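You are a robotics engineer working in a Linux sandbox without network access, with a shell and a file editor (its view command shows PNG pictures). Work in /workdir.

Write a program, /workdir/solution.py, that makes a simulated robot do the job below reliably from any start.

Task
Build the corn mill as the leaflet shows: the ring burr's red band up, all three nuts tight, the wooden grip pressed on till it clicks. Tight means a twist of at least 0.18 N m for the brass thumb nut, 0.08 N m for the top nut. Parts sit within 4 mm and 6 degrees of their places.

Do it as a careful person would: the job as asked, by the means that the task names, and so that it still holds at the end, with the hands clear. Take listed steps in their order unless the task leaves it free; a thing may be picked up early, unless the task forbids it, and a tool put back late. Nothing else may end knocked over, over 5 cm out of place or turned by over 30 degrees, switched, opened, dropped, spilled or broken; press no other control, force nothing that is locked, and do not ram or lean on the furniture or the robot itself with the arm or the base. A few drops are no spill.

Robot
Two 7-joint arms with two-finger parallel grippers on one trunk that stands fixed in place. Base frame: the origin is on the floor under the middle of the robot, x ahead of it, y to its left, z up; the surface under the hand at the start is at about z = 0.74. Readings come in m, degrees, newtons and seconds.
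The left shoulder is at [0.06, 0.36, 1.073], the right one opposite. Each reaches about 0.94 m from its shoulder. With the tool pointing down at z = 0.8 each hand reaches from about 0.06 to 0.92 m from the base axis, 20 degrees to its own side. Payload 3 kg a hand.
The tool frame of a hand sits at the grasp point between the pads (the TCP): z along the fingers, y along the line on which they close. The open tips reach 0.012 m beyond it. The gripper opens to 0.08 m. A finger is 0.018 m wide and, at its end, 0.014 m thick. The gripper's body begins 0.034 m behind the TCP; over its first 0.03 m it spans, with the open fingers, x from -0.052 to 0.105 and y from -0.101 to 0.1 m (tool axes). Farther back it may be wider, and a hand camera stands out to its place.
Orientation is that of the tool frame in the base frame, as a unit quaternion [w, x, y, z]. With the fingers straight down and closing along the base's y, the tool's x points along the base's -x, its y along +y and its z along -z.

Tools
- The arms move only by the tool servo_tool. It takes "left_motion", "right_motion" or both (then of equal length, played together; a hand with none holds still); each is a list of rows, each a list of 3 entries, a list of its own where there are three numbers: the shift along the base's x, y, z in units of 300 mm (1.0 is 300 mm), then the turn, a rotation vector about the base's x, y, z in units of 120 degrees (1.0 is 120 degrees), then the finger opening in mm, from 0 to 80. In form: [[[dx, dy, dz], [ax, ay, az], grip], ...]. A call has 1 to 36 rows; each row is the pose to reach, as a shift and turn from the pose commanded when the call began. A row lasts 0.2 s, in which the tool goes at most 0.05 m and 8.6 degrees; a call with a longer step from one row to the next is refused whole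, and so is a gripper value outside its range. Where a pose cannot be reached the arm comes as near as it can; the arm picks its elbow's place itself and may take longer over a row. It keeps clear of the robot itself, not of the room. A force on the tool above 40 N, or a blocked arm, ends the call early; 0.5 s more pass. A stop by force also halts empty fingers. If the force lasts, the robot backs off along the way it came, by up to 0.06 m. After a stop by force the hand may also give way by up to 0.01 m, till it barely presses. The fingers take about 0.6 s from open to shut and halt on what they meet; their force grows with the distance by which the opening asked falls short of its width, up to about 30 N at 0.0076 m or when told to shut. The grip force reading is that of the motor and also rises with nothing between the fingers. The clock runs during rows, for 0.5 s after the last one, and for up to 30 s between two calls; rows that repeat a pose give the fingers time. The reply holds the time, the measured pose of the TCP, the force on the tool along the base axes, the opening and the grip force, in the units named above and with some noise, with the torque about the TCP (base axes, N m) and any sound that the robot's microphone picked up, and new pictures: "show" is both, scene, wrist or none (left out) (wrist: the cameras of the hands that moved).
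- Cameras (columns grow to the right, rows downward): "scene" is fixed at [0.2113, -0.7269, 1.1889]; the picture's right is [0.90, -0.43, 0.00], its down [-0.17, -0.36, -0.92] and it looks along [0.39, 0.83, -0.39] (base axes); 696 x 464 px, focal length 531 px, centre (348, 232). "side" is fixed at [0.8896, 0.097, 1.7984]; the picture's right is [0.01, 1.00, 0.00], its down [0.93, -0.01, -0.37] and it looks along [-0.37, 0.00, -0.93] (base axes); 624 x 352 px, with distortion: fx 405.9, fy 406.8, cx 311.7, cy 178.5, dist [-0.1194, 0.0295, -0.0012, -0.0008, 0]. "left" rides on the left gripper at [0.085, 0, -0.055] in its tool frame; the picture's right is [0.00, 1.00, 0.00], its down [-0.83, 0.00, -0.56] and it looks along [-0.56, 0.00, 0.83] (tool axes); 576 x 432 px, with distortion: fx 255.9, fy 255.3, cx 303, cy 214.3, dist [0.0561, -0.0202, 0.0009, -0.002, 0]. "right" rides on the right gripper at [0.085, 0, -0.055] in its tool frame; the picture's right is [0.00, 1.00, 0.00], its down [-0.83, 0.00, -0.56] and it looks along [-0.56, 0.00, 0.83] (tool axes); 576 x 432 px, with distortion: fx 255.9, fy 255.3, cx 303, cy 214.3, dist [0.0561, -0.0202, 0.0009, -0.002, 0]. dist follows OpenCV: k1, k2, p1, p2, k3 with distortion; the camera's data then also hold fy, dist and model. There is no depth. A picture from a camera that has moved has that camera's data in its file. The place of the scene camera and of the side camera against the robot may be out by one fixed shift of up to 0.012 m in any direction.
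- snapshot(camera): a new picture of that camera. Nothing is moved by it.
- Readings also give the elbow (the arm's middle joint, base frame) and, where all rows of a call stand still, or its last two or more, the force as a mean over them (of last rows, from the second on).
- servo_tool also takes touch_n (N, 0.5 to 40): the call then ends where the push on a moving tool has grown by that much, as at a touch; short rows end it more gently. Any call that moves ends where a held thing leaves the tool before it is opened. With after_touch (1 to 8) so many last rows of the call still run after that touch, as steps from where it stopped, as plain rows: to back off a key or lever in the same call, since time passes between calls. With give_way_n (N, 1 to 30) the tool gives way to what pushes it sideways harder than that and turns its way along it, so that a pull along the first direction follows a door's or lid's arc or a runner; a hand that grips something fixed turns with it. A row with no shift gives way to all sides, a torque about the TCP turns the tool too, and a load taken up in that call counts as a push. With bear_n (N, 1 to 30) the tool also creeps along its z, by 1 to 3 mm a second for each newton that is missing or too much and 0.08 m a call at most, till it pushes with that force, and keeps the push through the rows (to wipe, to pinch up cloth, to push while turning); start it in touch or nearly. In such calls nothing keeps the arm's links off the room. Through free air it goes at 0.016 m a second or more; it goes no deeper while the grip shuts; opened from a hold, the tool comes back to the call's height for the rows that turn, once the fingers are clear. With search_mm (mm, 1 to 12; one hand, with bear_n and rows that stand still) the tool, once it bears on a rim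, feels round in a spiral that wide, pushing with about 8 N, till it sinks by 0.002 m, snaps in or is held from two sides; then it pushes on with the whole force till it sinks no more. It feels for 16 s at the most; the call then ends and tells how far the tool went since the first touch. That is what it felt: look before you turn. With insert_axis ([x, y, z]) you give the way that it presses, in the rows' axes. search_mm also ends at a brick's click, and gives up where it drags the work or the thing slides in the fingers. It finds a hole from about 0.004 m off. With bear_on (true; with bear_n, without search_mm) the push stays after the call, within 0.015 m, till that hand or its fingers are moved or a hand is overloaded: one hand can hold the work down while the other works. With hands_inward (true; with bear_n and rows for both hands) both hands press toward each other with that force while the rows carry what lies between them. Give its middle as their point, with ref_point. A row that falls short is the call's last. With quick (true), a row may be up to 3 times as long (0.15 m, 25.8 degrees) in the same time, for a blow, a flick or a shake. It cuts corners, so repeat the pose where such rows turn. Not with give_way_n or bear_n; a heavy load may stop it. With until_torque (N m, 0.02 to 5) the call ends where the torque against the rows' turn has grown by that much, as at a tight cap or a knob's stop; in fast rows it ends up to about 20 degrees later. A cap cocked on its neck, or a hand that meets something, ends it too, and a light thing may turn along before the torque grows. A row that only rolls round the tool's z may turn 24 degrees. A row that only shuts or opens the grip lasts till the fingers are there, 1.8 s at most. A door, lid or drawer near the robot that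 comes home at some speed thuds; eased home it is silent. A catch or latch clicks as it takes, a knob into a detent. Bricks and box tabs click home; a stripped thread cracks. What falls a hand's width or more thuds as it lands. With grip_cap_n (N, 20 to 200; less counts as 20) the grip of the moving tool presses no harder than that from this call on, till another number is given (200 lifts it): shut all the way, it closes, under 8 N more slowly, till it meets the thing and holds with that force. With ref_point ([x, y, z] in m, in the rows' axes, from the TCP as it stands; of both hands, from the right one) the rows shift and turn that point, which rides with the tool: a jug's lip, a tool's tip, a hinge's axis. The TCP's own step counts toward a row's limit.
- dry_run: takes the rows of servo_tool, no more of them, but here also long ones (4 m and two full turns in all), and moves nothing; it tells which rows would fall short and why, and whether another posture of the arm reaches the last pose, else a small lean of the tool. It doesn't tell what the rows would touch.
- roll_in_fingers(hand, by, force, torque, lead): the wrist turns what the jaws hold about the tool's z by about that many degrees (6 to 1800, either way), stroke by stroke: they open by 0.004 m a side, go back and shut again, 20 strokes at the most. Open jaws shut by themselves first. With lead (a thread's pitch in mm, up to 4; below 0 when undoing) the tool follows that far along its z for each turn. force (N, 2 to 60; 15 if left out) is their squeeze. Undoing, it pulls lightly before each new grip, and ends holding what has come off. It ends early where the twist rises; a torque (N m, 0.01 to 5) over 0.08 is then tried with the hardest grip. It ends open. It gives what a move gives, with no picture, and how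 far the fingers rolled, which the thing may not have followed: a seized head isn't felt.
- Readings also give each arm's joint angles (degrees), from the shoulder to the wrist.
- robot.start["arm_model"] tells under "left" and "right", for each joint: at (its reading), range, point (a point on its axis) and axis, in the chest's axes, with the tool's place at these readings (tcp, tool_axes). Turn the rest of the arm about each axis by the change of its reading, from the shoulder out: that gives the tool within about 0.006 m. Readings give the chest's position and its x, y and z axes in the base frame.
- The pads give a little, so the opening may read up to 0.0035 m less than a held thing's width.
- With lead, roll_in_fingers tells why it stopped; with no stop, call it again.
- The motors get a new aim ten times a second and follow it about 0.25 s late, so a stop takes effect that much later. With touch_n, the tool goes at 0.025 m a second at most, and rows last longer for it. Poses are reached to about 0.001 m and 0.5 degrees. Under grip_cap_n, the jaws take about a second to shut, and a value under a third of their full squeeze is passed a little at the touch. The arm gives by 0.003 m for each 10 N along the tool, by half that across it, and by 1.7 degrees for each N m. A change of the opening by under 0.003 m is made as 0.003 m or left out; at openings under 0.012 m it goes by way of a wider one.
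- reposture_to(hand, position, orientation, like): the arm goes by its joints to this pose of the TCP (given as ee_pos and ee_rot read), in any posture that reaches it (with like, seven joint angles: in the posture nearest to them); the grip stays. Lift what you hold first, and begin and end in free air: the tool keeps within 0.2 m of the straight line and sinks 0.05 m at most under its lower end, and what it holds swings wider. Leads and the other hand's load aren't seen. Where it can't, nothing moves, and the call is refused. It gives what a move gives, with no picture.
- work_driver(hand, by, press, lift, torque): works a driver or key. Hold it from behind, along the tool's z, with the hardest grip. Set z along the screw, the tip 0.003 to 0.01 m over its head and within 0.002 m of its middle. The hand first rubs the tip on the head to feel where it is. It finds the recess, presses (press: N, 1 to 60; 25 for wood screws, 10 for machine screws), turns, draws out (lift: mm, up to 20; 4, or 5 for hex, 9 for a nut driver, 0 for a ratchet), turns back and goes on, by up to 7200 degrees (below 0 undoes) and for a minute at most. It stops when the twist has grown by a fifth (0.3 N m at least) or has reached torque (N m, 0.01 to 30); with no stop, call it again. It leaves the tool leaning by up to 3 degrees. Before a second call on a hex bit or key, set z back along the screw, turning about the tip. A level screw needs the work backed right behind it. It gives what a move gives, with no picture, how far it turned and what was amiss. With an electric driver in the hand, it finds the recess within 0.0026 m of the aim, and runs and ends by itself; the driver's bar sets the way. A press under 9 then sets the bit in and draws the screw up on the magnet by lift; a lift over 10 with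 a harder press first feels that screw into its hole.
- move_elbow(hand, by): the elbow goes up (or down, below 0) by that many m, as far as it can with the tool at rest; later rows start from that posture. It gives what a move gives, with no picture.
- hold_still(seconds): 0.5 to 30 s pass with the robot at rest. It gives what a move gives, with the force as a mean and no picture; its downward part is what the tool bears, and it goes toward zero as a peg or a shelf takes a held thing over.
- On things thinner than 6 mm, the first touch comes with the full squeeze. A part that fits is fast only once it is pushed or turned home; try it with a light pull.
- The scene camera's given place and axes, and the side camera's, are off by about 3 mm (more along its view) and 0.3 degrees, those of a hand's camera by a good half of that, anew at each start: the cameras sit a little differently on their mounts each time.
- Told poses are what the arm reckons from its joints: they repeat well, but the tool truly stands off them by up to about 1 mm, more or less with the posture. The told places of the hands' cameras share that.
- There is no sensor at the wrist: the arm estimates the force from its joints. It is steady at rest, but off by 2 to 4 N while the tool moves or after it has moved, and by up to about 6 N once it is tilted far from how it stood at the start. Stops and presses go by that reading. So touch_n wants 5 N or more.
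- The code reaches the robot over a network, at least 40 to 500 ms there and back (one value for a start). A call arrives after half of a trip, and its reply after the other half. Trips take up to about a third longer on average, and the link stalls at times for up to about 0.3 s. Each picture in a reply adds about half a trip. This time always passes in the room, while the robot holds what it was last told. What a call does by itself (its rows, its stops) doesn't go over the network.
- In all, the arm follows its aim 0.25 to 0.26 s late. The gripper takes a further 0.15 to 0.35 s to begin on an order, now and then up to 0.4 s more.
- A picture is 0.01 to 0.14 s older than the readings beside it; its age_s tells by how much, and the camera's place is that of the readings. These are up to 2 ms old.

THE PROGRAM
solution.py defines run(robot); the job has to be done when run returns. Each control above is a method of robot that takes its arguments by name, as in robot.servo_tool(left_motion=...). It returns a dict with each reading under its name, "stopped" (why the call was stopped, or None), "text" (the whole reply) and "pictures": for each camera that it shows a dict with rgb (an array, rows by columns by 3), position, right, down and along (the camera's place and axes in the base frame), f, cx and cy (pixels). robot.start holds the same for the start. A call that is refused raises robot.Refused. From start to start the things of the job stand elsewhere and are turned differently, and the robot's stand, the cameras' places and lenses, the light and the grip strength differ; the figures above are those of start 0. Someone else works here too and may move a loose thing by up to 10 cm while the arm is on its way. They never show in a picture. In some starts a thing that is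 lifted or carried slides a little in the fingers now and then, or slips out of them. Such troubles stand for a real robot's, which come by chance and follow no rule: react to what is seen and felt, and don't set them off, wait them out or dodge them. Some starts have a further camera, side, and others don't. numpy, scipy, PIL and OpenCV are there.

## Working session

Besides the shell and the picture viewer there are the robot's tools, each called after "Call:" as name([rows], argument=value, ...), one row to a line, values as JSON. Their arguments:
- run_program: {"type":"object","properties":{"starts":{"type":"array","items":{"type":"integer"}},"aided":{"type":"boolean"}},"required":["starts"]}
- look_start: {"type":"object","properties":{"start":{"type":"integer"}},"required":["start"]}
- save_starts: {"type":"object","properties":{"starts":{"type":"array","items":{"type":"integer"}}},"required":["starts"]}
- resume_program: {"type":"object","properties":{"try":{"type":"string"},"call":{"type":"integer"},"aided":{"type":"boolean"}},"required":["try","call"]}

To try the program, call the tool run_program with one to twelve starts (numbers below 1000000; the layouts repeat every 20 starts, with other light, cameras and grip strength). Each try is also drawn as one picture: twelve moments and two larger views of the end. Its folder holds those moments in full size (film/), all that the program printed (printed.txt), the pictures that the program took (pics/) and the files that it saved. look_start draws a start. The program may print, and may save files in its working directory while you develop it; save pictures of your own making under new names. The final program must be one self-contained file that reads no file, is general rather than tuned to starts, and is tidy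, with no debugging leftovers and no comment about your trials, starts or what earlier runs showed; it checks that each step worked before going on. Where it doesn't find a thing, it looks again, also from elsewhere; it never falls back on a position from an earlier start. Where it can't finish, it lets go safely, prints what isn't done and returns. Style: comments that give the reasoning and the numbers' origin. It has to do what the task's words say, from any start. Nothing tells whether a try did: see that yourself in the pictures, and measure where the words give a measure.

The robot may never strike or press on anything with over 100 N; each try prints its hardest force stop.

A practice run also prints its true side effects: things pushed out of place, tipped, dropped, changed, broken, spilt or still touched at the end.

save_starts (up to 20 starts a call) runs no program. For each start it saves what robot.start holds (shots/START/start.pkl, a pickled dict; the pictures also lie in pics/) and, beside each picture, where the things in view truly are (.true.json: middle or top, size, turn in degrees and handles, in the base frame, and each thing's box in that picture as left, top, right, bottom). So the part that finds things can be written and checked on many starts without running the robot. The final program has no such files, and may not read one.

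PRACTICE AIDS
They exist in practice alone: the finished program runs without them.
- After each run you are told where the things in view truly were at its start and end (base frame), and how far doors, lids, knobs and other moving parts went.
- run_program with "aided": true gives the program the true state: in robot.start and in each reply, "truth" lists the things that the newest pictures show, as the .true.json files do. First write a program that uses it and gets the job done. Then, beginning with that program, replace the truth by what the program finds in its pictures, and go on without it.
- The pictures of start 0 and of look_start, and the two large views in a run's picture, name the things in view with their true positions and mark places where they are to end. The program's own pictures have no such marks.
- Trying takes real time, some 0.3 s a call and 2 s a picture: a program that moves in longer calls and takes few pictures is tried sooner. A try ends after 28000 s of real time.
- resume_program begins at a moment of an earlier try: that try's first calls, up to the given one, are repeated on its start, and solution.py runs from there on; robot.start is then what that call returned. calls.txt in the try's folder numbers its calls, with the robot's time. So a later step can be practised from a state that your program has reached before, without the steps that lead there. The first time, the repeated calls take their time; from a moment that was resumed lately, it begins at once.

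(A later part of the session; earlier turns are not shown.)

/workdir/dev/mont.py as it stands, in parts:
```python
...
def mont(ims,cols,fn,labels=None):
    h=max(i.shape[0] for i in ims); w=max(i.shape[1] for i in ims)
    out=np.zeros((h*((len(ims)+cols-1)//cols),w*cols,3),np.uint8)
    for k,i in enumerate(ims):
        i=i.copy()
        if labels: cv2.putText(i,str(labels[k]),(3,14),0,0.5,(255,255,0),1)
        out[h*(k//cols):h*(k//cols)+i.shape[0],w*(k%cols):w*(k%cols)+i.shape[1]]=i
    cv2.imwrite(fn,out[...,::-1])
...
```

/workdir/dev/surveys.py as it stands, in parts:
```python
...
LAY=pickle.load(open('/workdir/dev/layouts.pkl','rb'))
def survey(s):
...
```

```bash
cd /workdir && cat proto/job1.py proto/exp_top.py
```

```text
# ---------------------------------------------------------------- prototype (aided)
import pickle, time, os
np.set_printoptions(suppress=True, precision=4, linewidth=200)
NOTE = open('notes.txt', 'w')
def note(*a): print(*a, file=NOTE, flush=True)
STD = ('t:', 'chest', 'left_', 'right_', 'left joints', 'right joints')
CALLS = [0]
_call = Arm.call
def call(self, control, **a):
    t0 = time.time()
    try:
        r = _call(self, control, **a)
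    except Exception as e:
        note('REFUSED', control, e); raise
    CALLS[0] += 1
    note('#%d' % CALLS[0], control[:5], self.side, {k: v for k, v in a.items() if 'motion' not in k and k not in ('hand', 'position', 'orientation', 'like')} or '', 't', r['t'], '(%.1f)' % (time.time() - t0), 'p', self.reading('ee_pos'), 'F', self.reading('contact_force'), 'T', self.reading('torque'), 'w %.1f' % self.opening, self.reading('gripper_force'),
         'q', self.reading('joint angles').round().astype(int), [l for l in r['text'].split('\n') if not l.startswith(STD)] or '')
    return r
Arm.call = call
SHAPES = {'mill body': BODY, 'meal drawer': DRAWER, 'spindle': SPINDLE, 'cone burr': CONE, 'ring burr': RING, 'copper hopper': HOPPER, 'bridge': BRIDGE,
          'brass thumb nut': THUMB_NUT, 'spacer': SPACER, 'crank': CRANK, 'top nut': TOP_NUT, 'wooden grip': GRIP, 'peg block': PEG_BLOCK, 'mill leaflet': LEAFLET}
OFFSET = {'mill body': shift(0, 22.5), 'meal drawer': shift(0, -33), 'crank': shift(-38), 'mill leaflet': shift(0, -96.5) @ LEAFLET_SLOPE}
def true_pose(t):
    return moved(turn('z', t['yaw']), [*t['centre'][:2], t['foot_top_z'][0]]) @ OFFSET.get(t['name'], np.eye(4))
LOG = []; WIDTH = [0]

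@dataclass
class Hold:
    tool: np.ndarray
    width: float
    short: float = 0.0
    cost: float = 0.0

def hold(z, width, x=0, y=0, yaw=0, tilt=0, short=0, cost=0):
    return Hold(shift(x, y, z) @ hand_down(yaw, tilt), width, short, cost)

_route = Planner.route
def route(self, arm, goal):
    t0 = time.time(); r = _route(self, arm, goal)
    if r is None:
        for q in (arm.joints, goal):
            tool = arm.kinematics.chain(q)[0][0]
            note('NOROUTE', np.degrees(q).round(), tool[:3, 3], self.link_room(arm, q), self.other_arm_room(arm, q), self.travel_room(arm, q))
    else: note('route %d hops %.1fs' % (len(r), time.time() - t0))
    return r
Planner.route = route
class Job:
    def __init__(self, robot):
        self.robot = robot
        self.readings = dict(robot.start)
        if 'arm_model' not in robot.start:
            robot.start['arm_model'] = pickle.load(open('/workdir/shots/0/start.pkl', 'rb'))['arm_model']
        self.arms = [Arm(robot, s, self.readings) for s in ('left', 'right')]
        self.things = []
        self.planner = Planner(self.arms, self.things)
        self.truth = robot.start.get('truth', [])
        if robot.start['t'] > 1:
            for c in ('scene', 'side'): self.truth = self.truth + robot.snapshot(camera=c)['truth']
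        for t in self.truth:
            if t['name'] in SHAPES and not any(x.name == t['name'] and gap(x.pose, true_pose(t)) < 0.005 for x in self.things):
                self.things.append(Thing(t['name'], SHAPES[t['name']], true_pose(t), t['foot_top_z'][0] > 0.75))
        for a in self.arms: a.grip = min(80, a.opening)
        self.body = self.named('mill body')
        if not any(t.name == 'mill leaflet' for t in self.things):
            self.things.append(Thing('mill leaflet', LEAFLET, on_table(0.80, -0.02, -93) @ LEAFLET_SLOPE))
        self.things.append(Thing('wall', WALL, on_table(self.named('mill leaflet').pose[0, 3] + 0.22, 0)))
    def named(self, n): return next(t for t in self.things if t.name == n and not t.fitted) if any(t.name == n and not t.fitted for t in self.things) else next(t for t in self.things if t.name == n)
    def look(self, arm, tag, *parts, cam=None):
        r = self.robot.snapshot(camera=cam or arm.side); CALLS[0] += 1
        self.truth = r['truth']
        pic = dict(r['pictures'][cam or arm.side] or {})
        if pic: pic['png'] = cv2.imencode('.png', pic.pop('rgb'))[1]
        LOG.append(0)
        with open('log.pkl', 'ab') as f: pickle.dump(dict(tag=tag, pic=pic, pose=arm.pose, w=arm.opening, hand=cam or arm.side, truth=r['truth'], held=arm.held and arm.held.name, in_hand=arm.in_hand, parts=[p.name for p in parts], guess=[(t.name, t.pose) for t in self.things]), f)
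        for t in self.truth:
            if t['name'] in SHAPES and t['name'] not in [x.name for x in self.things]:
                self.things.append(Thing(t['name'], SHAPES[t['name']], true_pose(t)))
        out = []
        for p in parts:
            near = arm.pose @ arm.in_hand if p is arm.held else p.pose
            ts = sorted([t for t in self.truth if t['name'] == p.name], key=lambda t: gap(true_pose(t), near))
            if not ts: note('   NOT SEEN', p.name); out.append(None); continue
            t = ts[0]; rel = inverse(self.body.pose) @ true_pose(t)
            note('   LOOK', len(LOG) - 1, tag, p.name, t['centre'], 'in body', (rel[:3, 3] / MM).round(1), 'yaw %.0f' % yaw_of(rel), 'tilt', t['tilt'], t['foot_top_z'], {k: v for k, v in t.items() if k not in ('name', 'centre', 'size', 'yaw', 'tilt', 'foot_top_z', 'box')} or '')
            out.append(true_pose(t))
        return out
    def pick_ways(self, part, h, turns):
        return [[raised(g, 60), raised(g, 30), g] for g in (part.pose @ turn('z', a) @ h.tool for a in turns)]
    def place_ways(self, way, h, turns):
        way = way[:-1] + [raised(way[-1], h.short)]
        return [[p @ turn('z', a) @ h.tool for p in way] for a in turns]
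    def plan(self, part, holds, way, turns):
        t0 = time.time(); best = None
        for h in holds:
            if best and best[0] < h.cost + 0.8: break
            pw = self.place_ways(way, h, turns)
            places = self.planner.options(self.arms, pw, h.width + 8, [part])
            if not places: continue
            kw = self.pick_ways(part, h, turns)
            picks = self.planner.options([a for a in self.arms if any(o[1] is a for o in places)], kw, min(80, h.width + 14), [part])
            for arm in self.arms:
                a = next((o for o in picks if o[1] is arm), None); b = next((o for o in places if o[1] is arm), None)
                if a and b and (best is None or a[0] + b[0] + h.cost < best[0]):
                    best = (a[0] + b[0] + h.cost, arm, h, turns[a[2]], a[3], turns[b[2]], b[3])
        note('PLAN', part.name, '%.1fs' % (time.time() - t0), best and (round(best[0], 1), best[1].side, holds.index(best[2]) if False else [x is best[2] for x in holds].index(True), best[3], np.degrees(best[4]).round(), best[5], np.degrees(best[6]).round()))
        if not best: raise Trouble('no plan for ' + part.name)
        return best
    def fetch(self, part, holds, way, turns):
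        """picks the part, brings it to the first pose of the way; returns the arm, the hold and the way turned"""
        note('=====', part.name, 'call', CALLS[0])
        for attempt in range(3):
            cost, arm, h, a, qa, b, qb = self.plan(part, holds, way, turns)
            self.planner.make_way(arm)
            arm.set_grip(h.width + 14)
            self.planner.travel(arm, qa)
            seen, = self.look(arm, 'hover', part)
            shifted = seen is not None and gap(seen, part.pose) > 0.01
            if shifted: note('MOVED at hover', part.name, gap(seen, part.pose))
            if seen is not None: part.pose = seen
            if not shifted: break
        g = part.pose @ turn('z', a) @ h.tool
        arm.move(raised(g, 28), 25); 
        seen, = self.look(arm, 'near', part)
        if seen is not None and gap(seen, part.pose) > 0.004:
            note('MOVED at near', part.name, gap(seen, part.pose)); part.pose = seen; arm.move(raised(g, 70)); return self.fetch(part, holds, way, turns)
        arm.move(g, 5, touch_n=8); arm.move(g)
        WIDTH[0] = h.width; arm.set_grip(0)
        arm.held, arm.in_hand = part, inverse(g) @ part.pose @ turn('z', a)
        arm.move(raised(g, 50), 15)
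        self.check(arm, 'lifted', h)
        way = [p @ turn('z', b) for p in way]
        try: self.planner.travel(arm, qb)
        except Trouble:
            self.check(arm, 'stopped', h); raise
        self.put(arm, way[0])
        self.check(arm, 'over', h)
        return arm, h, way
    def check(self, arm, tag, h):
        part = arm.held
        seen, = self.look(arm, tag, part)
        if abs(arm.opening - h.width) > 3:
            note('LOST', part.name, arm.opening); arm.held = None
            arm.stay(8)
            for c in ('scene', 'side'):
                try: self.look(arm, 'lost', part, cam=c)
                except Exception as e: note(e)
            raise Trouble('lost ' + part.name)
        if seen is not None:
            exp = arm.pose @ arm.in_hand
            t = [t for t in self.truth if t['name'] == part.name and gap(true_pose(t), seen) < 1e-6][0]
            mid = part.shape.middle * [1, 1, 1]
            d = np.array(t['centre']) - apply(exp, mid)
            if np.linalg.norm(d) > 0.0028 or t['tilt'] > 3:
                note('SLIDE', part.name, 'tool', (arm.pose[:3, :3].T @ d / MM).round(1), 'tilt', t['tilt'])
                arm.in_hand = inverse(arm.pose) @ moved(exp, d)
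    def put(self, arm, pose, step=20, **kw):
        return arm.move(pose @ inverse(arm.in_hand), step, **kw)
    def short(self, arm, pose):
        return ((arm.pose @ arm.in_hand)[2, 3] - pose[2, 3]) / MM
    def lower(self, arm, pose, step=3, search=4):
        st = self.put(arm, pose, step, touch_n=6)
        note('   short by %.1f' % self.short(arm, pose))
        if st and self.short(arm, pose) > 3.8 and search:
            self.look(arm, 'stuck', arm.held)
            arm.stay(3, bear_n=9, search_mm=search, insert_axis=[0, 0, -1])
            note('   after search short by %.1f' % self.short(arm, pose))
            here = arm.pose @ arm.in_hand
            pose = moved(here, UP * (pose[2, 3] - here[2, 3]))
            if self.short(arm, pose) > 1: self.put(arm, pose, step, touch_n=6)
            note('   short by %.1f' % self.short(arm, pose))
    def release(self, arm, h, seat, up=60):
        part = arm.held
        self.look(arm, 'placed', part)
        arm.set_grip(h.width + 8)
        arm.held = None; part.pose = seat; part.fitted = True
        arm.move(raised(arm.pose, up), 15)
        self.look(arm, 'after', part, self.body, self.named('spindle'))
    def at(self, x=0, y=0, z=0): return self.body.pose @ shift(x, y, z)

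    def drawer(self):
        part = self.named('meal drawer')
        holds = [hold(22, 55, y=y, yaw=yaw, tilt=t, cost=abs(y - 25) / 20 + abs(abs(t) - 15) / 20) for y in (25, 40) for yaw, t in ((90, -15), (-90, 15), (-90, 25), (90, -10))]
        holds.sort(key=lambda h: h.cost)
        way = [self.at(0, -185, 70), self.at(0, -162, 15.5), self.at(0, -115, 15.5)]
        arm, h, way = self.fetch(part, holds, way, [0])
        self.put(arm, raised(way[1], 5)); self.look(arm, 'front', part)
        self.put(arm, way[1], 3, touch_n=6); self.look(arm, 'front', part)
        self.put(arm, way[2], 3, touch_n=6)
        self.look(arm, 'in', part)
        self.put(arm, raised(way[2], -2), 1, touch_n=6)
        self.look(arm, 'in', part)
        arm.set_grip(66); arm.held = None; part.pose = raised(way[2], -1.5)
        tool = arm.pose
        arm.move(raised(tool, 34), 15)
        self.look(arm, 'released', part)
        push = lambda y, z: moved(tool, self.at(0, y, z)[:3, 3] - tool[:3, 3])
        arm.grip = 30
        arm.move(push(-115 - 12 - 20, 70), 20); arm.stay(2)
        arm.move(push(-115 - 12 - 20, 38), 10, touch_n=8)
        arm.move(push(-58 - 12 - 20, 38), 5, touch_n=8)
        self.look(arm, 'pushing', part)
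        arm.move(push(-58 - 12 - 8, 38), 1.5, touch_n=6)
        self.look(arm, 'pushed', part)
        arm.move(push(-58 - 12 - 25, 38), 10)
        arm.move(push(-58 - 12 - 35, 110), 20)
        part.pose = self.at(0, -58, 14); part.fitted = True
        self.look(arm, 'after', part, self.body)
    def stack(self, name, holds, z_entry, z_seat, turns, x=0, keep=False):
        part = self.named(name)
        way = [self.at(x, 0, z_entry + 25), self.at(x, 0, z_entry + 6), self.at(x, 0, z_seat)]
        arm, h, way = self.fetch(part, holds, way, turns)
        aim = np.zeros(3)
        if x == 0 and name != 'spindle':
            pass
        self.put(arm, moved(way[1], aim)); self.put(arm, moved(way[1], aim))
        self.look(arm, 'entry', part)
        if z_entry - z_seat > 25:
            self.lower(arm, moved(raised(way[1], -20), aim))
            self.put(arm, raised(way[2], h.short + 14), 8, touch_n=6) if z_entry - z_seat > 50 else 0
            self.look(arm, 'entered', part)
        self.lower(arm, raised(way[2], h.short or -1.5))
        if keep: return arm, h, way
        self.release(arm, h, way[2], up=max(50, 215 - (arm.pose[2, 3] - TABLE) / MM))
    def nut(self, name, height, x, z_entry, z_seat, torque):
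        part = self.named(name)
        arm, h, way = self.stack(name, [hold(height + 2, 25)], z_entry, z_entry - 3, ROUND, x, keep=True) if False else (None, None, None)
        way = [self.at(x, 0, z_entry + 25), self.at(x, 0, z_entry + 6), self.at(x, 0, z_seat)]
        arm, h, way = self.fetch(part, [hold(height + 2, 25)], way, ROUND)
        self.put(arm, way[1]); self.put(arm, way[1]); self.look(arm, 'entry', part)
        self.put(arm, way[2], 1.5, touch_n=5); note('   short by %.1f' % self.short(arm, way[2]))
        self.look(arm, 'touch', part)
        for k in range(7 if name == 'top nut' else 0):
            r = arm.call('roll_in_fingers', hand=arm.side, by=450, lead=1.0, torque=torque)
            self.look(arm, 'rolled', part, self.named('spindle'), self.named('crank'))
            if 'twist' in r['text'] or 'torque' in r['text'].split('chest axes')[-1]: break
        arm.grip = arm.opening
        self.release(arm, h, way[2])

    def survey(self):
        for x, y, z, yaw, tilt in ((0.45, 0.28, 1.12, 0, 40), (0.58, 0.17, 1.14, 0, 25), (0.6, 0.17, 1.14, 0, -5)):
            for arm, sign in zip(self.arms, (1, -1)):
                if tilt < 0 and sign > 0: continue
                cam = moved(hand_down(yaw, tilt), [x, y * sign, z + 0.06])
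                pose = cam @ shift(-85, 0, 55)
                if tilt < 0: pose = moved(hand_down(0, -5), [0.6, -0.12, 1.12])
                other = self.arms[sign > 0]
                if tilt != 40: self.planner.park(other)
                self.planner.travel(arm, arm.kinematics.postures([pose])[0][0])
                self.look(arm, 'survey')
    def grip(self):
        part = self.named('wooden grip'); crank = self.named('crank')
        seen, = self.look(next(a for a in self.arms if abs(a.pose[1, 3]) < 0.5), 'crank', crank)
        if seen is None: seen = crank.pose
        seat = moved(turn('z', yaw_of(seen)), self.at(0, 0, 180)[:3, 3]) @ shift(CRANK_ARM)
        way = [raised(seat, 40), raised(seat, 18), seat]
        crank.pose = moved(turn('z', yaw_of(seen)), self.at(0, 0, 170)[:3, 3])
        arm, h, way = self.fetch(part, [hold(28, 28)], way, ROUND)
        self.put(arm, way[1]); self.put(arm, way[1]); self.look(arm, 'entry', part, crank)
        self.lower(arm, way[2], 1.5, search=0)
        self.look(arm, 'touch', part, crank)
        for k in range(6):
            arm.move(raised(arm.pose, -1.5), 0.5)
            self.look(arm, 'press', part, crank)
            if arm.reading('contact_force')[2] > 25 or 'click' in self.readings['text']: break
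        self.release(arm, h, way[2])
ROUND = list(range(0, 360, 15)); HEX = list(range(0, 360, 60))
def run(robot):
    j = Job(robot)
    steps = [j.drawer,
      lambda: j.stack('spindle', [hold(115, 8, yaw=y) for y in (0, 30)], 65, 50, HEX),
      lambda: j.stack('cone burr', [hold(27, 22, tilt=t, short=s, cost=s / 4) for s in (0, 4, 8, 14) for t in (45, 42, 48)], 193, 68, ROUND),
      lambda: j.stack('ring burr', [hold(28, 54, tilt=t, short=s, cost=s / 4) for s in (8, 11, 14) for t in (45, 42)], 193, 67, ROUND),
      lambda: j.stack('copper hopper', [hold(54, 3.5, y=y, tilt=40) for y in (47.2, -47.2)], 193, 87, ROUND),
      lambda: j.stack('bridge', [hold(14, 22, short=s, cost=s / 4) for s in (10, 12)], 193, 138, [0, 180]),
      lambda: j.nut('brass thumb nut', 15, -64, 161, 150, 0.25),
      lambda: j.stack('spacer', [hold(17, 19)], 193, 150, ROUND),
      lambda: j.stack('crank', [hold(13.5, 15.5, x=32, yaw=y) for y in (0, 180)], 193, 170, [0]),
      lambda: j.nut('top nut', 20, 0, 193, 180, 0.12),
      j.grip]
    j.survey()
    for s in steps[FIRST:LAST]:
        try: s()
        except Trouble as e:
            print('TROUBLE', e); note('TROUBLE', e)
            if 'no plan' not in str(e) and 'lost' not in str(e): break
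            if 'spindle' in str(e) or 'bridge' in str(e) or 'crank' in str(e) or 'spacer' in str(e): break
FIRST, LAST = 0, 6

def run(robot):
    j = Job(robot)
    part = j.named('top nut'); sp = j.named('spindle'); cr = j.named('crank')
    way = [j.at(0, 0, 193 + 25), j.at(0, 0, 193 + 6), j.at(0, 0, 180)]
    arm, h, way = j.fetch(part, [hold(19, 25)], way, ROUND)
    j.put(arm, way[1]); j.put(arm, way[1]); j.look(arm, 'entry', part)
    j.put(arm, way[2], 1.5, touch_n=5); note('   short by %.1f' % j.short(arm, way[2]))
    j.look(arm, 'touch', part, sp, cr)
    centre = arm.pose[:3, 3].copy(); arm.held = None; part.fitted = True; part.pose = way[2]
    def rows(r, **kw):
        return arm.call('servo_tool', **{arm.side + '_motion': [[list(np.array(d) / 300), [0, 0, -a / 120], g] for d, a, g in r]}, **kw)
    def state(tag):
        r = robot.snapshot(camera=arm.side)
        t = {x['name']: x for x in r['truth']}
        n, s, c = t['top nut'], t['spindle'], t['crank']
        note('STATE', tag, 'tool %.0f' % yaw_of(arm.pose), 'nut', n['yaw'], 'z', n['foot_top_z'][0], 'sp', s['yaw'], s['foot_top_z'][0], 'rel %.0f' % wrap(n['yaw'] - s['yaw']), 'crank', c['yaw'], c['tilt'], 'F', arm.reading('contact_force'), 'tcp', arm.pose[:3, 3].round(4), t['mill body']['centre'])
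        return c['yaw']
    def back(deg):
        n = max(1, math.ceil(deg / 24))
        rows([((0, 0, 0), 0, 36)] * 2 + [((0, 0, 0), -deg * (k + 1) / n, 36) for k in range(n)]); arm.grip = 36
    def stroke(deg, down, side=0, step=24, tag='', lead=1):
        n = math.ceil(deg / step); s = -j.body.pose[:3, 1] * side; d = s - UP * down
        rows([((0, 0, 0), 0, 0)] * 2 + [(d / 2, 0, 0), (d, 0, 0)] + [(d - lead * UP * deg / 360 * (k + 1) / n, deg * (k + 1) / n, 0) for k in range(n)])
        state('%s deg %d down %.1f side %.1f' % (tag, deg, down, side))
        rows([(-d / 2, 0, 0), (-d, 0, 0)])
        back(deg)
    state('touch')
    back(150 + np.degrees(arm.joints[6]))
    for k in range(2): arm.move(moved(hand_down(yaw_of(arm.pose) + 180), centre + UP * 0.0005))
    for k in range(9): stroke(240, 3.5, tag='run')
    for down, side in ((5, 0), (7, 0), (7, 3), (7, 4.5), (8.5, 4.5), (8.5, 6)):
        stroke(60, down, side, 8, lead=0)
    for k in range(4):
        left = (state('steer') - yaw_of(j.body.pose)) % 360
        if min(left, 360 - left) < 4: break
        stroke(min(left, 240), 0, lead=0)
    arm.move(raised(arm.pose, 60))
    j.look(arm, 'after', part, cr)
    part = j.named('wooden grip'); crank = cr
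    seen, = j.look(arm, 'crank', crank)
    seat = moved(turn('z', yaw_of(seen)), j.at(0, 0, 177)[:3, 3]) @ shift(CRANK_ARM)
    way = [raised(seat, 40), raised(seat, 18), seat]
    crank.pose = moved(turn('z', yaw_of(seen)), j.at(0, 0, 170)[:3, 3])
    arm, h, way = j.fetch(part, [hold(30, 27)], way, ROUND)
    j.put(arm, way[1]); j.put(arm, way[1]); j.look(arm, 'entry', part, crank)
    j.lower(arm, raised(way[2], -3), 1.5, search=0)
    j.look(arm, 'touch', part, crank)
    for k in range(8):
        arm.servo([(-UP * 0.0005 * i, np.zeros(3)) for i in (1, 2, 3)])
        j.look(arm, 'press', part, crank)
        if arm.reading('contact_force')[2] > 28 or 'click' in j.readings['text']: break
    for k in range(4):
        if arm.reading('contact_force')[2] < 3: break
        arm.servo([(UP * max(0.0015, 0.0003 * arm.reading('contact_force')[2]), np.zeros(3))])
    arm.servo([(UP * 0.003 * i, np.zeros(3)) for i in (1, 2)]); j.look(arm, 'pull', part, crank)
    arm.servo([(-UP * 0.003 * i, np.zeros(3)) for i in (1, 2)])
    j.release(arm, h, way[2]); j.look(arm, 'end', crank, j.named('top nut')); j.look(arm, 'end', cam='scene')
```

```bash
cd /workdir && cat dev/lib.py dev/refine.py dev/surveys.py dev/mock.py dev/short.py dev/mont.py dev/logs.py; ls runs runs/009_start101 | head -60; cat /tmp/b.py
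```

```text
import sys,glob,types,pickle,os
sys.path.insert(0,'/workdir/dev')
_m=types.ModuleType('sol'); sys.modules['sol']=_m
for _f in sorted(glob.glob('/workdir/src/*.py')):
    exec(compile(open(_f).read(),_f,'exec'),_m.__dict__)
globals().update({k:v for k,v in _m.__dict__.items() if not k.startswith('__')})
SOL=_m
from logs import load,rgb
from mont import mont,crop
np.set_printoptions(suppress=True,precision=2,linewidth=200)
SHAPES = {'mill body': BODY, 'meal drawer': DRAWER, 'spindle': SPINDLE, 'cone burr': CONE, 'ring burr': RING, 'copper hopper': HOPPER, 'bridge': BRIDGE,
          'brass thumb nut': THUMB_NUT, 'spacer': SPACER, 'crank': CRANK, 'top nut': TOP_NUT, 'wooden grip': GRIP, 'peg block': PEG_BLOCK, 'mill leaflet': LEAFLET}
OFFSET = {'mill body': shift(0, 22.5), 'meal drawer': shift(0, -33), 'crank': shift(-38), 'mill leaflet': shift(0, -96.5)}
def true_pose(t):
    return moved(turn('z', t['yaw']), [*t['centre'][:2], t['foot_top_z'][0]]) @ OFFSET.get(t['name'], np.eye(4))
STARTS=[101,103,111,124,135,147,157,169,178,199]
NOMINAL=np.eye(4); NOMINAL[:3,:3]=np.array([[0,1,0],[-0.827,0,-0.5623],[-0.5623,0,0.827]]).T; NOMINAL[:3,:3]=Rotation.from_matrix(NOMINAL[:3,:3]).as_matrix(); NOMINAL[:3,3]=[0.085,0,-0.055]
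def told(p):
    T=np.eye(4); T[:3,:3]=Rotation.from_matrix(np.array([p['right'],p['down'],p['along']]).T).as_matrix(); T[:3,3]=p['position']; return T
def pic(e,mount=None,held=True):
    rgb(e); p=e['pic']
    if e['hand'] not in('left','right'): return Picture(p,told(p))
    cov=[(finger_shape(round(e['w'])),e['pose'])]
    if held and e['held']: cov.append((SHAPES[e['held']],e['pose']@e['in_hand']))
    return Picture(p,e['pose']@(NOMINAL if mount is None else mount),cov)
def overlay(P,items,z=3,box=None,gain=1.0):
    """items: (shape,pose,covers)"""
    os_=[(Outline(P,s,T,c,4),T) for s,T,c in items]
    if box is None:
        px=np.vstack([o.draw(T)[0] for o,T in os_ if len(o)]); c=(px.min(0)+px.max(0))/2; r=(px.max(0)-px.min(0)).max()/2+6
    else: c,r=np.array(box[:2]),box[2]
    if z>40: z=z/(2*r)
    im=crop(np.clip(P.rgb*gain,0,255).astype(np.uint8),c[0],c[1],r,z)
    for o,T in os_:
        if not len(o): continue
        px,n=o.draw(T); off,cl=o.find(T,2)
        for p,a,b in zip(px,off,cl):
            q=((p-(c-r))*z+(z-1)/2)
            cv2.circle(im,tuple(np.rint(q*16).astype(int)),18,(0,255,0) if b>0.4 and abs(a)<0.7 else (255,0,255),-1,cv2.LINE_AA,4)
    return im
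from lib import *
from scipy.spatial import cKDTree
_L={}
def logs(extra=()):
    for s in STARTS:
        if s not in _L: _L[s]=load('/workdir/runs/009_start%d/log.pkl'%s)
        for i,e in enumerate(_L[s]):
            if e['pic'] and e['hand'] in('left','right'): yield s,i,e
MOUNTS=pickle.load(open('/workdir/dev/mounts.pkl','rb')) if os.path.exists('/workdir/dev/mounts.pkl') else {}
def getpic(s,e,held=True):
    P=pic(e,MOUNTS.get((s,e['hand'])),held); del e['pic']['rgb']; return P
def others(e,t): return [(SHAPES[x['name']],true_pose(x)) for x in e['truth'] if x is not t and x['name'] in SHAPES and x['name']!=e['held'] and np.linalg.norm(np.array(x['centre'])-t['centre'])<0.2]
def samples(name,maxd=0.25,n=60,tags=None,fitted=False,seed=0):
    out=[]
    for s,i,e in logs():
        if tags and e['tag'] not in tags: continue
        for t in e['truth']:
            if t['name']!=name or t['tilt']>4: continue
            T=true_pose(t); held=e['held']==name and gap(T,e['pose']@e['in_hand'])<0.01
            if held and e['tag'] not in('lifted','over'): continue
            if not held and T[2,3]>0.75 and not fitted: continue
            if np.linalg.norm(np.array(t['centre'])-e['pic']['position'])>maxd: continue
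            c=(np.array(t['centre'])-e['pic']['position'])@told(e['pic'])[:3,:3]
            if abs(c[0])>0.9*c[2] or abs(c[1])>0.7*c[2]: continue
            out.append((s,i,e,t,held))
    np.random.default_rng(seed).shuffle(out); return out[:n]
def refine(make,par,data,rounds=3,fixed=(),sig=1.5,spread=(1.2,1.2,1.2,0.3,0.3,1)):
    par=dict(par); names=[k for k in par if k not in fixed]; p0=np.array([par[k] for k in names],float); poses={}
    for r in range(rounds):
        sh=make(**par); pert=[make(**{**par,k:par[k]+0.1}) for k in names]
        H=np.eye(len(names))/sig**2; g=(p0-[par[k] for k in names])/sig**2; sup=[]
        for s,i,e,t,held in data:
            P=getpic(s,e,not held); T0=true_pose(t); cov=others(e,t); sp=np.array(spread,float)
            if held: sp[3:5]=2
            if (s,i,id(t)) not in poses:
                view=unit(apply(T0,sh.middle)-P.eye); ax=np.array([P.pose[:3,0],np.cross(view,P.pose[:3,0])])
                poses[s,i,id(t)]=scan(sh,T0,[P],4,0.6,covers=cov,axes=ax)
            f=fit(sh,poses[s,i,id(t)],[P],sp,cov,prior=T0,reaches=(4,3,2,1.5) if r==0 else (2,1.5))
            if f.points<15 or f.support<0.25: continue
            T=poses[s,i,id(t)]=f.pose; sup.append(f.support)
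            o=Outline(P,sh,T,cov); px,nm=o.draw(T); off,cl=o.find(T,2.5 if r<rounds-1 else 1.5)
            eye=apply(inverse(T),P.eye); Jp=np.array([((o.draw(nudged(T,0.05*np.eye(6)[a],T))[0]-px)*nm).sum(1)/0.05 for a in range(6)]).T
            def near(q):
                E=np.vstack([x.edges(eye,0.7*MM) for x in q.solids+q.holes+q.inserts]); j=cKDTree(E*[1,1,1,.003,.003,.003]).query(o.edges*[1,1,1,.003,.003,.003])[1]
                d=E[j,:3]-o.edges[:,:3]; return d-E[j,3:]*(d*E[j,3:]).sum(1)[:,None]
            d0=near(sh)
            Jq=np.array([((P.project(apply(T,o.edges[:,:3]+near(q)-d0))-px)*nm).sum(1)/0.1 for q in pert]).T
            Jq[np.abs(Jq)<0.06/(P.pixel_size(T[:3,3])/MM)]=0
            w=cl/(1+(off/1.0)**2)**2/4
            dv=inverse(T0)@T; ch=np.r_[dv[:3,3]/MM,Rotation.from_matrix(dv[:3,:3]).as_rotvec(degrees=True)]
            A=(Jp.T*w)@Jp+np.diag(sp**-2); B=(Jp.T*w)@Jq; ga=(Jp.T*w)@off-ch/sp**2
            H+=(Jq.T*w)@Jq-B.T@np.linalg.solve(A,B); g+=(Jq.T*w)@off-B.T@np.linalg.solve(A,ga)
        d=np.linalg.solve(H,g)*(1.4 if r<rounds-1 else 1); sd=np.sqrt(np.diag(np.linalg.inv(H)))
        for k,x in zip(names,d): par[k]+=float(x)
        print('n',len(sup),'support %.3f'%np.mean(sup),' '.join('%s=%.2f'%(k,par[k])+('(%.2f)'%x if r==rounds-1 else '') for k,x in zip(names,sd)),flush=True)
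    return par,poses
def show(sh,data,poses,fn,n=6,size=500,cols=3):
    ims=[]
    for s,i,e,t,held in data:
        if (s,i,id(t)) in poses and len(ims)<n: ims.append(overlay(getpic(s,e,not held),[(sh,poses[s,i,id(t)],others(e,t))],size))
    mont(ims,cols,fn)
from refine import *
import time
KIT=[('mill leaflet',(0.07,-0.10),360),('mill body',(0.34,-0.28),360),('meal drawer',(0.27,-0.42),360),('peg block',(0.24,-0.35),90),('copper hopper',(0.52,-0.45),0),('bridge',(-0.22,-0.21),180),('crank',(0.86,-0.13),360),
 ('ring burr',(0.03,-0.04),0),('cone burr',(0.01,-0.02),0),('brass thumb nut',(0.28,-0.97),0),('brass thumb nut',(0.28,-0.97),0),('spacer',(0.04,-0.09),0),('top nut',(0.04,-0.05),0),('wooden grip',(0.26,-0.39),0)]
LAY=pickle.load(open('/workdir/dev/layouts.pkl','rb'))
def survey(s):
    if s>100:
        L=load('/workdir/runs/009_start%d/log.pkl'%s)[:5]; P=[getpic(s,e) for e in L]
    else:
        P=[]
        for e in load('/workdir/runs/007_start%d/log.pkl'%s):
            if 'rgb' not in e['pic']: rgb(e)
            T=told(e['pic']); P.append(Picture(e['pic'],T,[(finger_shape(80),T@inverse(NOMINAL))]))
    truth=[(n,true_pose(dict(name=n,centre=c,yaw=y,foot_top_z=[.74]))) for n,c,z,y in LAY[s%20]]
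    return P,truth
if __name__=='__main__':
  for s in map(int,sys.argv[1:]):
    P,truth=survey(s); t0=time.time()
    things=[Thing(n,SHAPES[n],t,y) for n,t,y in KIT]; E=Eyes.__new__(Eyes); E.things=things; E.table=find_table(P); out=[]; tt=[time.time()-t0]
    for grp,tries in ((things[:1],2),(things[1:2],2),(things[2:7],3),(things[7:],6)):
        E.search(grp,P,tries); tt.append(time.time()-t0)
        for t in grp:
            def err(T): return min([(gap(T,x)/MM,wrap(yaw_of(T)-yaw_of(x),t.symmetry) if t.symmetry else 0) for n,x in truth if n==t.name] or [(0,0)])
            m=[f for f,x in E.matches if x is t]; good=[f.support for f in m if err(f.pose)[0]<8 and abs(err(f.pose)[1])<5]; bad=[f.support for f in m if not(err(f.pose)[0]<8 and abs(err(f.pose)[1])<5)]
            ok=t.pose is not None and err(t.pose)[0]<8 and abs(err(t.pose)[1])<5
            out.append('%s%s %.0f/%.0f(%s)'%('' if ok else '**',t.name.split()[-1][:4] if 'burr' not in t.name and 'nut' not in t.name else t.name[:4],100*max(good or [0]),100*max(bad or [0]),'-' if t.pose is None else '%.1f'%err(t.pose)[0]))
    print(s,E.table.T.ravel(),np.diff([0]+tt).round(1),' '.join(out),flush=True)
"""kinematic mock of the robot for checking plans"""
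import pickle,sys,os,numpy as np,time
class Refused(Exception): pass
def make(G,start):
    L=pickle.load(open('/workdir/dev/layouts.pkl','rb'))[start]
    s=pickle.load(open('/workdir/shots/%d/start.pkl'%start,'rb'))
    R=G['Rotation']
    class Robot:
        def __init__(self):
            self.start=s; self.Refused=Refused; self.t=0; self.n=0
            s['truth']=[dict(name=n,centre=list(c),size=list(z),yaw=y,tilt=0,foot_top_z=[0.746 if n=='spindle' else 0.74,0]) for n,c,z,y in L]
            self.K={h:G['Kinematics'](s['arm_model'][h],np.array(s['chest position'])) for h in('left','right')}
            self.q={h:np.radians(s[h+'_joint angles']) for h in self.K}; self.w={h:0.08 for h in self.K}
        def reply(self,text=''):
            r=dict(t=round(self.t,1),text=text,stopped=None,truth=[],pictures={'left':None,'right':None,'scene':None})
            for h in self.K:
                T=self.K[h].chain(self.q[h])[0][0]
                r.update({h+'_ee_pos':T[:3,3],h+'_ee_rot':np.roll(R.from_matrix(T[:3,:3]).as_quat(),1),h+'_joint angles':np.degrees(self.q[h]),h+'_gripper_width':self.w[h],h+'_gripper_force':0,h+'_contact_force':[0,0,0],h+'_torque':[0,0,0]})
            return r
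        def snapshot(self,camera): self.t+=0.3; return self.reply()
        def roll_in_fingers(self,**k): return self.reply('twist')
        def reposture_to(self,hand,position,orientation,like): self.q[hand]=np.radians(like); self.t+=2.5; return self.reply()
        def servo_tool(self,**k):
            text=''
            for h in self.K:
                if h+'_motion' in k:
                    T0=self.K[h].chain(self.q[h])[0][0]
                    for d,a,g in k[h+'_motion']:
                        T=T0.copy(); T[:3,3]+=np.array(d)*.3; T[:3,:3]=R.from_rotvec(np.array(a)*120,degrees=True).as_matrix()@T0[:3,:3]
                        q,ok=self.K[h].solve(T[None],self.q[h][None],6); self.q[h]=q[0]; self.t+=.2; self.w[h]=(g if g>0 else G["WIDTH"][0])/1000
                        if not ok[0]: text='OUT OF REACH'
            self.t+=.5
            return self.reply(text)
    return Robot()
if __name__=='__main__':
    src=open('/workdir/solution.py').read()
    for st in map(int,sys.argv[1:]):
        os.makedirs('/tmp/mock/%d'%st,exist_ok=True); os.chdir('/tmp/mock/%d'%st)
        import types; m=types.ModuleType('sol'); sys.modules['sol']=m; G=m.__dict__; exec(compile(src,'/workdir/solution.py','exec'),G)
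        t=time.time(); r=make(G,st); G['run'](r); print(st,'sim',round(r.t),'cpu',round(time.time()-t))
import sys,re
for l in open(sys.argv[1]):
    l=l.rstrip().replace('np.float64','').replace('array','')
    l=re.sub(r'\[\s+','[',l); l=re.sub(r'\s+\]',']',l); l=re.sub(r'  +',' ',l)
    l=l.replace("stopped in row","STOP").replace("the force on the tool changed by as much as was asked; the commanded pose now lies on the row's line, as far along as the tool got","touch")
    if '-q' in sys.argv: l=re.sub(r' q \[.*?\]','',l); l=re.sub(r' T \[.*?\]','',l)
    print(l)
import pickle,sys,cv2,numpy as np
def mont(ims,cols,fn,labels=None):
    h=max(i.shape[0] for i in ims); w=max(i.shape[1] for i in ims)
    out=np.zeros((h*((len(ims)+cols-1)//cols),w*cols,3),np.uint8)
    for k,i in enumerate(ims):
        i=i.copy()
        if labels: cv2.putText(i,str(labels[k]),(3,14),0,0.5,(255,255,0),1)
        out[h*(k//cols):h*(k//cols)+i.shape[0],w*(k%cols):w*(k%cols)+i.shape[1]]=i
    cv2.imwrite(fn,out[...,::-1])
def crop(rgb,cx,cy,r,z,rot=False,gain=1):
    M=np.array([[z,0,-z*(cx-r)+ (z-1)/2],[0,z,-z*(cy-r)+(z-1)/2]],float)
    o=cv2.warpAffine(rgb,M,(int(2*r*z),int(2*r*z)),flags=cv2.INTER_CUBIC)
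    o=np.clip(o*float(gain),0,255).astype(np.uint8)
    return cv2.rotate(o,cv2.ROTATE_180) if rot else o
import pickle,cv2,numpy as np
def load(path):
    out=[]
    with open(path,'rb') as f:
        while True:
            try: x=pickle.load(f)
            except EOFError: break
            out+= x if isinstance(x,list) else [x]
    return out
def rgb(e):
    p=e['pic']
    if 'rgb' not in p: p['rgb']=cv2.imdecode(p['png'],cv2.IMREAD_COLOR)
    return p['rgb']
runs:
002_start16
003_start4
004_start7
005_start15
006_start15
007_start0
007_start1
007_start10
007_start13
007_start2
007_start3
007_start5
007_start8
008_start0
008_start11
009_start101
009_start103
009_start111
009_start124
009_start135
009_start147
009_start157
009_start169
009_start178
009_start199
010_start0
011_start0
012_start0
013_start17
014_start0

runs/009_start101:
calls.txt
film
film.png
log.pkl
notes.txt
pics
printed.txt
solution.py
import sys; sys.path.insert(0,'dev')
from refine import *
class Lines:
    def __init__(s,ends): s.ends=np.array(ends,float)*MM; s.middle=s.ends.mean((0,1))
    def edges(s,eye,step): return np.vstack([line(a,b,np.linalg.norm(b-a)/round(np.linalg.norm(b-a)/step+.23)) for a,b in s.ends])
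    def hides(s,p,eye,m): return np.zeros(len(p),bool)
def make(w,x1,z1,x2,z2,x3,y3a,y3b,z4,y4a,y4b):
    E=[((x1,2.5,z1),(x1,9,z1)),((x2,2.5,z2),(x2,7.5,z2)),((x3,y3a,8),(x3,y3b,-4.5)),((7,y4a,z4),(-6,y4b,z4))]
    return Lines([[(x,side*(y+w/2),z) for x,y,z in l] for l in E for side in(-1,1)])
par=dict(x1=9.3,z1=9.2,x2=-8,z2=-5.8,x3=9.5,y3a=9.35,y3b=9.35,z4=-6.2,y4a=8,y4b=8); names=[k for k in par if k not in('x1','x2')]
data={}
for s,i,e in logs():
    if e['tag'] in('survey','hover','after') and not e['held']: data.setdefault((s,e['hand']),[]).append(e)
for k in data:
    v=sorted(data[k],key=lambda e:e['w']); data[k]=[v[j] for j in sorted(set(np.linspace(0,len(v)-1,6).astype(int)))]
off={k:np.zeros(3) for k in data}
def mk(e,o):
    rgb(e); P=Picture(e['pic'],moved(NOMINAL,o*MM)); del e['pic']['rgb']; return P
I=np.eye(4)
for k,es in data.items():
    e=es[-1]; T=scan(make(e['w'],**par),I,[mk(e,np.zeros(3))],5,0.7,axes=np.array([[0,1,0],[.55,0,.83]])); off[k]=-T[:3,3]/MM
for r,reach in enumerate((5,4,2.5,1.5,1.5)):
    n=len(names); H=np.eye(n+3*len(data))*1.0; H[:n,:n]*=0.2; g=np.r_[np.zeros(n),-np.concatenate(list(off.values()))]; res=[]
    for j,(k,es) in enumerate(data.items()):
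        for e in es:
            P=mk(e,off[k]); sh=make(e['w'],**par); E=sh.edges(0,1*MM)
            o=Outline.__new__(Outline); o.picture=P; o.edges=E; px,nm=o.draw(I); d,cl=o.find(I,reach)
            J=np.zeros((len(E),len(g)))
            for a,nme in enumerate(names): J[:,a]=((P.project(make(e['w'],**{**par,nme:par[nme]+.01}).edges(0,1*MM)[:,:3])-px)*nm).sum(1)/.01
            for a in range(3): J[:,n+3*j+a]=((P.project(E[:,:3]-np.eye(3)[a]*.01*MM)-px)*nm).sum(1)/.01
            w=cl/(1+(d/(reach/2))**2)**2/0.5**2
            H+=(J.T*w)@J; g+=(J.T*w)@d; res.append(np.sqrt((w*d*d).sum()/w.sum()))
    x=np.linalg.solve(H,g)
    for a,nme in enumerate(names): par[nme]+=x[a]
    for j,k in enumerate(data): off[k]=off[k]+x[n+3*j:n+3*j+3]
    print(np.mean(res),{k:round(float(v),2) for k,v in par.items()})
for k,es in data.items():
    per=[]
    for e in es:
        f=fit(make(e['w'],**par),I,[mk(e,off[k])],(3,3,3,0,0,0)); per.append(f.pose[:3,3]/MM)
    print(k,off[k],round(np.linalg.norm(off[k]),2),np.abs(per).max(0))
pickle.dump({k:moved(NOMINAL,o*MM) for k,o in off.items()},open('dev/mounts.pkl','wb'))
```

View /workdir/start0/pics/000_scene.png

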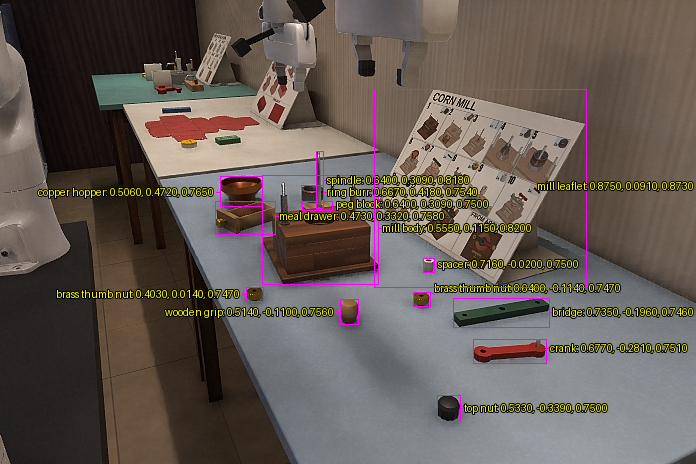

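```bash
cd /workdir && export OMP_NUM_THREADS=1 OPENBLAS_NUM_THREADS=1 && cat > /tmp/s1.py <<'E'
import sys; sys.path.insert(0,'dev')
from surveys import *
P,truth=survey(124)
mont([p.rgb.astype(np.uint8) for p in P],3,'v/a.png')
for s in range(20):
    L=LAY[s]
    c=np.array([x[1][:2] for x in L if x[0]!='mill leaflet'])
    lf=[x for x in L if x[0]=='mill leaflet']
    b=[x for x in L if x[0]=='mill body'][0]
    print(s,len(L),c.min(0),c.max(0),'body',b[1][:2],b[3],'leaflet',lf and (lf[0][1][:2],lf[0][3]))
E
python /tmp/s1.py
```

```text
0 15 [ 0.4  -0.34] [0.73 0.47] body [0.56 0.12] 174.0 leaflet (array([0.88, 0.09]), -89.0)
1 15 [ 0.29 -0.23] [0.61 0.47] body [0.46 0.01] -91.0 leaflet (array([0.76, 0.  ]), -85.0)
2 15 [ 0.23 -0.28] [0.57 0.34] body [ 0.41 -0.01] -91.0 leaflet (array([0.71, 0.04]), -108.0)
3 14 [ 0.33 -0.46] [0.78 0.28] body [ 0.55 -0.12] 84.0 leaflet []
4 15 [ 0.28 -0.2 ] [0.68 0.5 ] body [0.46 0.06] -95.0 leaflet (array([0.74, 0.15]), -84.0)
5 15 [ 0.24 -0.28] [0.59 0.45] body [0.41 0.09] -84.0 leaflet (array([0.74, 0.06]), -89.0)
6 15 [ 0.24 -0.41] [0.56 0.32] body [ 0.41 -0.06] -88.0 leaflet (array([ 0.77, -0.12]), -85.0)
7 15 [ 0.33 -0.39] [0.68 0.41] body [0.49 0.07] 1.0 leaflet (array([0.87, 0.09]), -91.0)
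8 15 [ 0.25 -0.36] [0.65 0.35] body [ 0.42 -0.03] -90.0 leaflet (array([ 0.69, -0.14]), -96.0)
9 15 [ 0.25 -0.41] [0.63 0.39] body [0.47 0.05] 177.0 leaflet (array([0.76, 0.04]), -91.0)
10 15 [ 0.25 -0.38] [0.57 0.37] body [ 0.42 -0.03] 116.0 leaflet (array([ 0.74, -0.11]), -90.0)
11 15 [ 0.27 -0.44] [0.7  0.28] body [ 0.49 -0.05] -103.0 leaflet (array([ 0.75, -0.16]), -87.0)
12 15 [ 0.36 -0.42] [0.68 0.37] body [ 0.5  -0.04] -91.0 leaflet (array([ 0.83, -0.11]), -96.0)
13 14 [ 0.41 -0.41] [0.74 0.31] body [ 0.53 -0.04] -108.0 leaflet []
14 15 [ 0.25 -0.3 ] [0.61 0.42] body [0.43 0.03] -90.0 leaflet (array([ 0.74, -0.02]), -91.0)
15 15 [ 0.36 -0.29] [0.77 0.37] body [0.53 0.07] -93.0 leaflet (array([ 0.85, -0.03]), -90.0)
16 15 [ 0.21 -0.37] [0.56 0.41] body [0.42 0.02] -90.0 leaflet (array([0.71, 0.06]), -87.0)
17 15 [ 0.23 -0.42] [0.63 0.41] body [0.53 0.03] -92.0 leaflet (array([0.76, 0.03]), -89.0)
18 15 [ 0.28 -0.31] [0.66 0.38] body [0.53 0.09] -2.0 leaflet (array([ 0.77, -0.02]), -93.0)
19 15 [ 0.29 -0.2 ] [0.62 0.43] body [0.45 0.07] -76.0 leaflet (array([0.82, 0.12]), -85.0)
```

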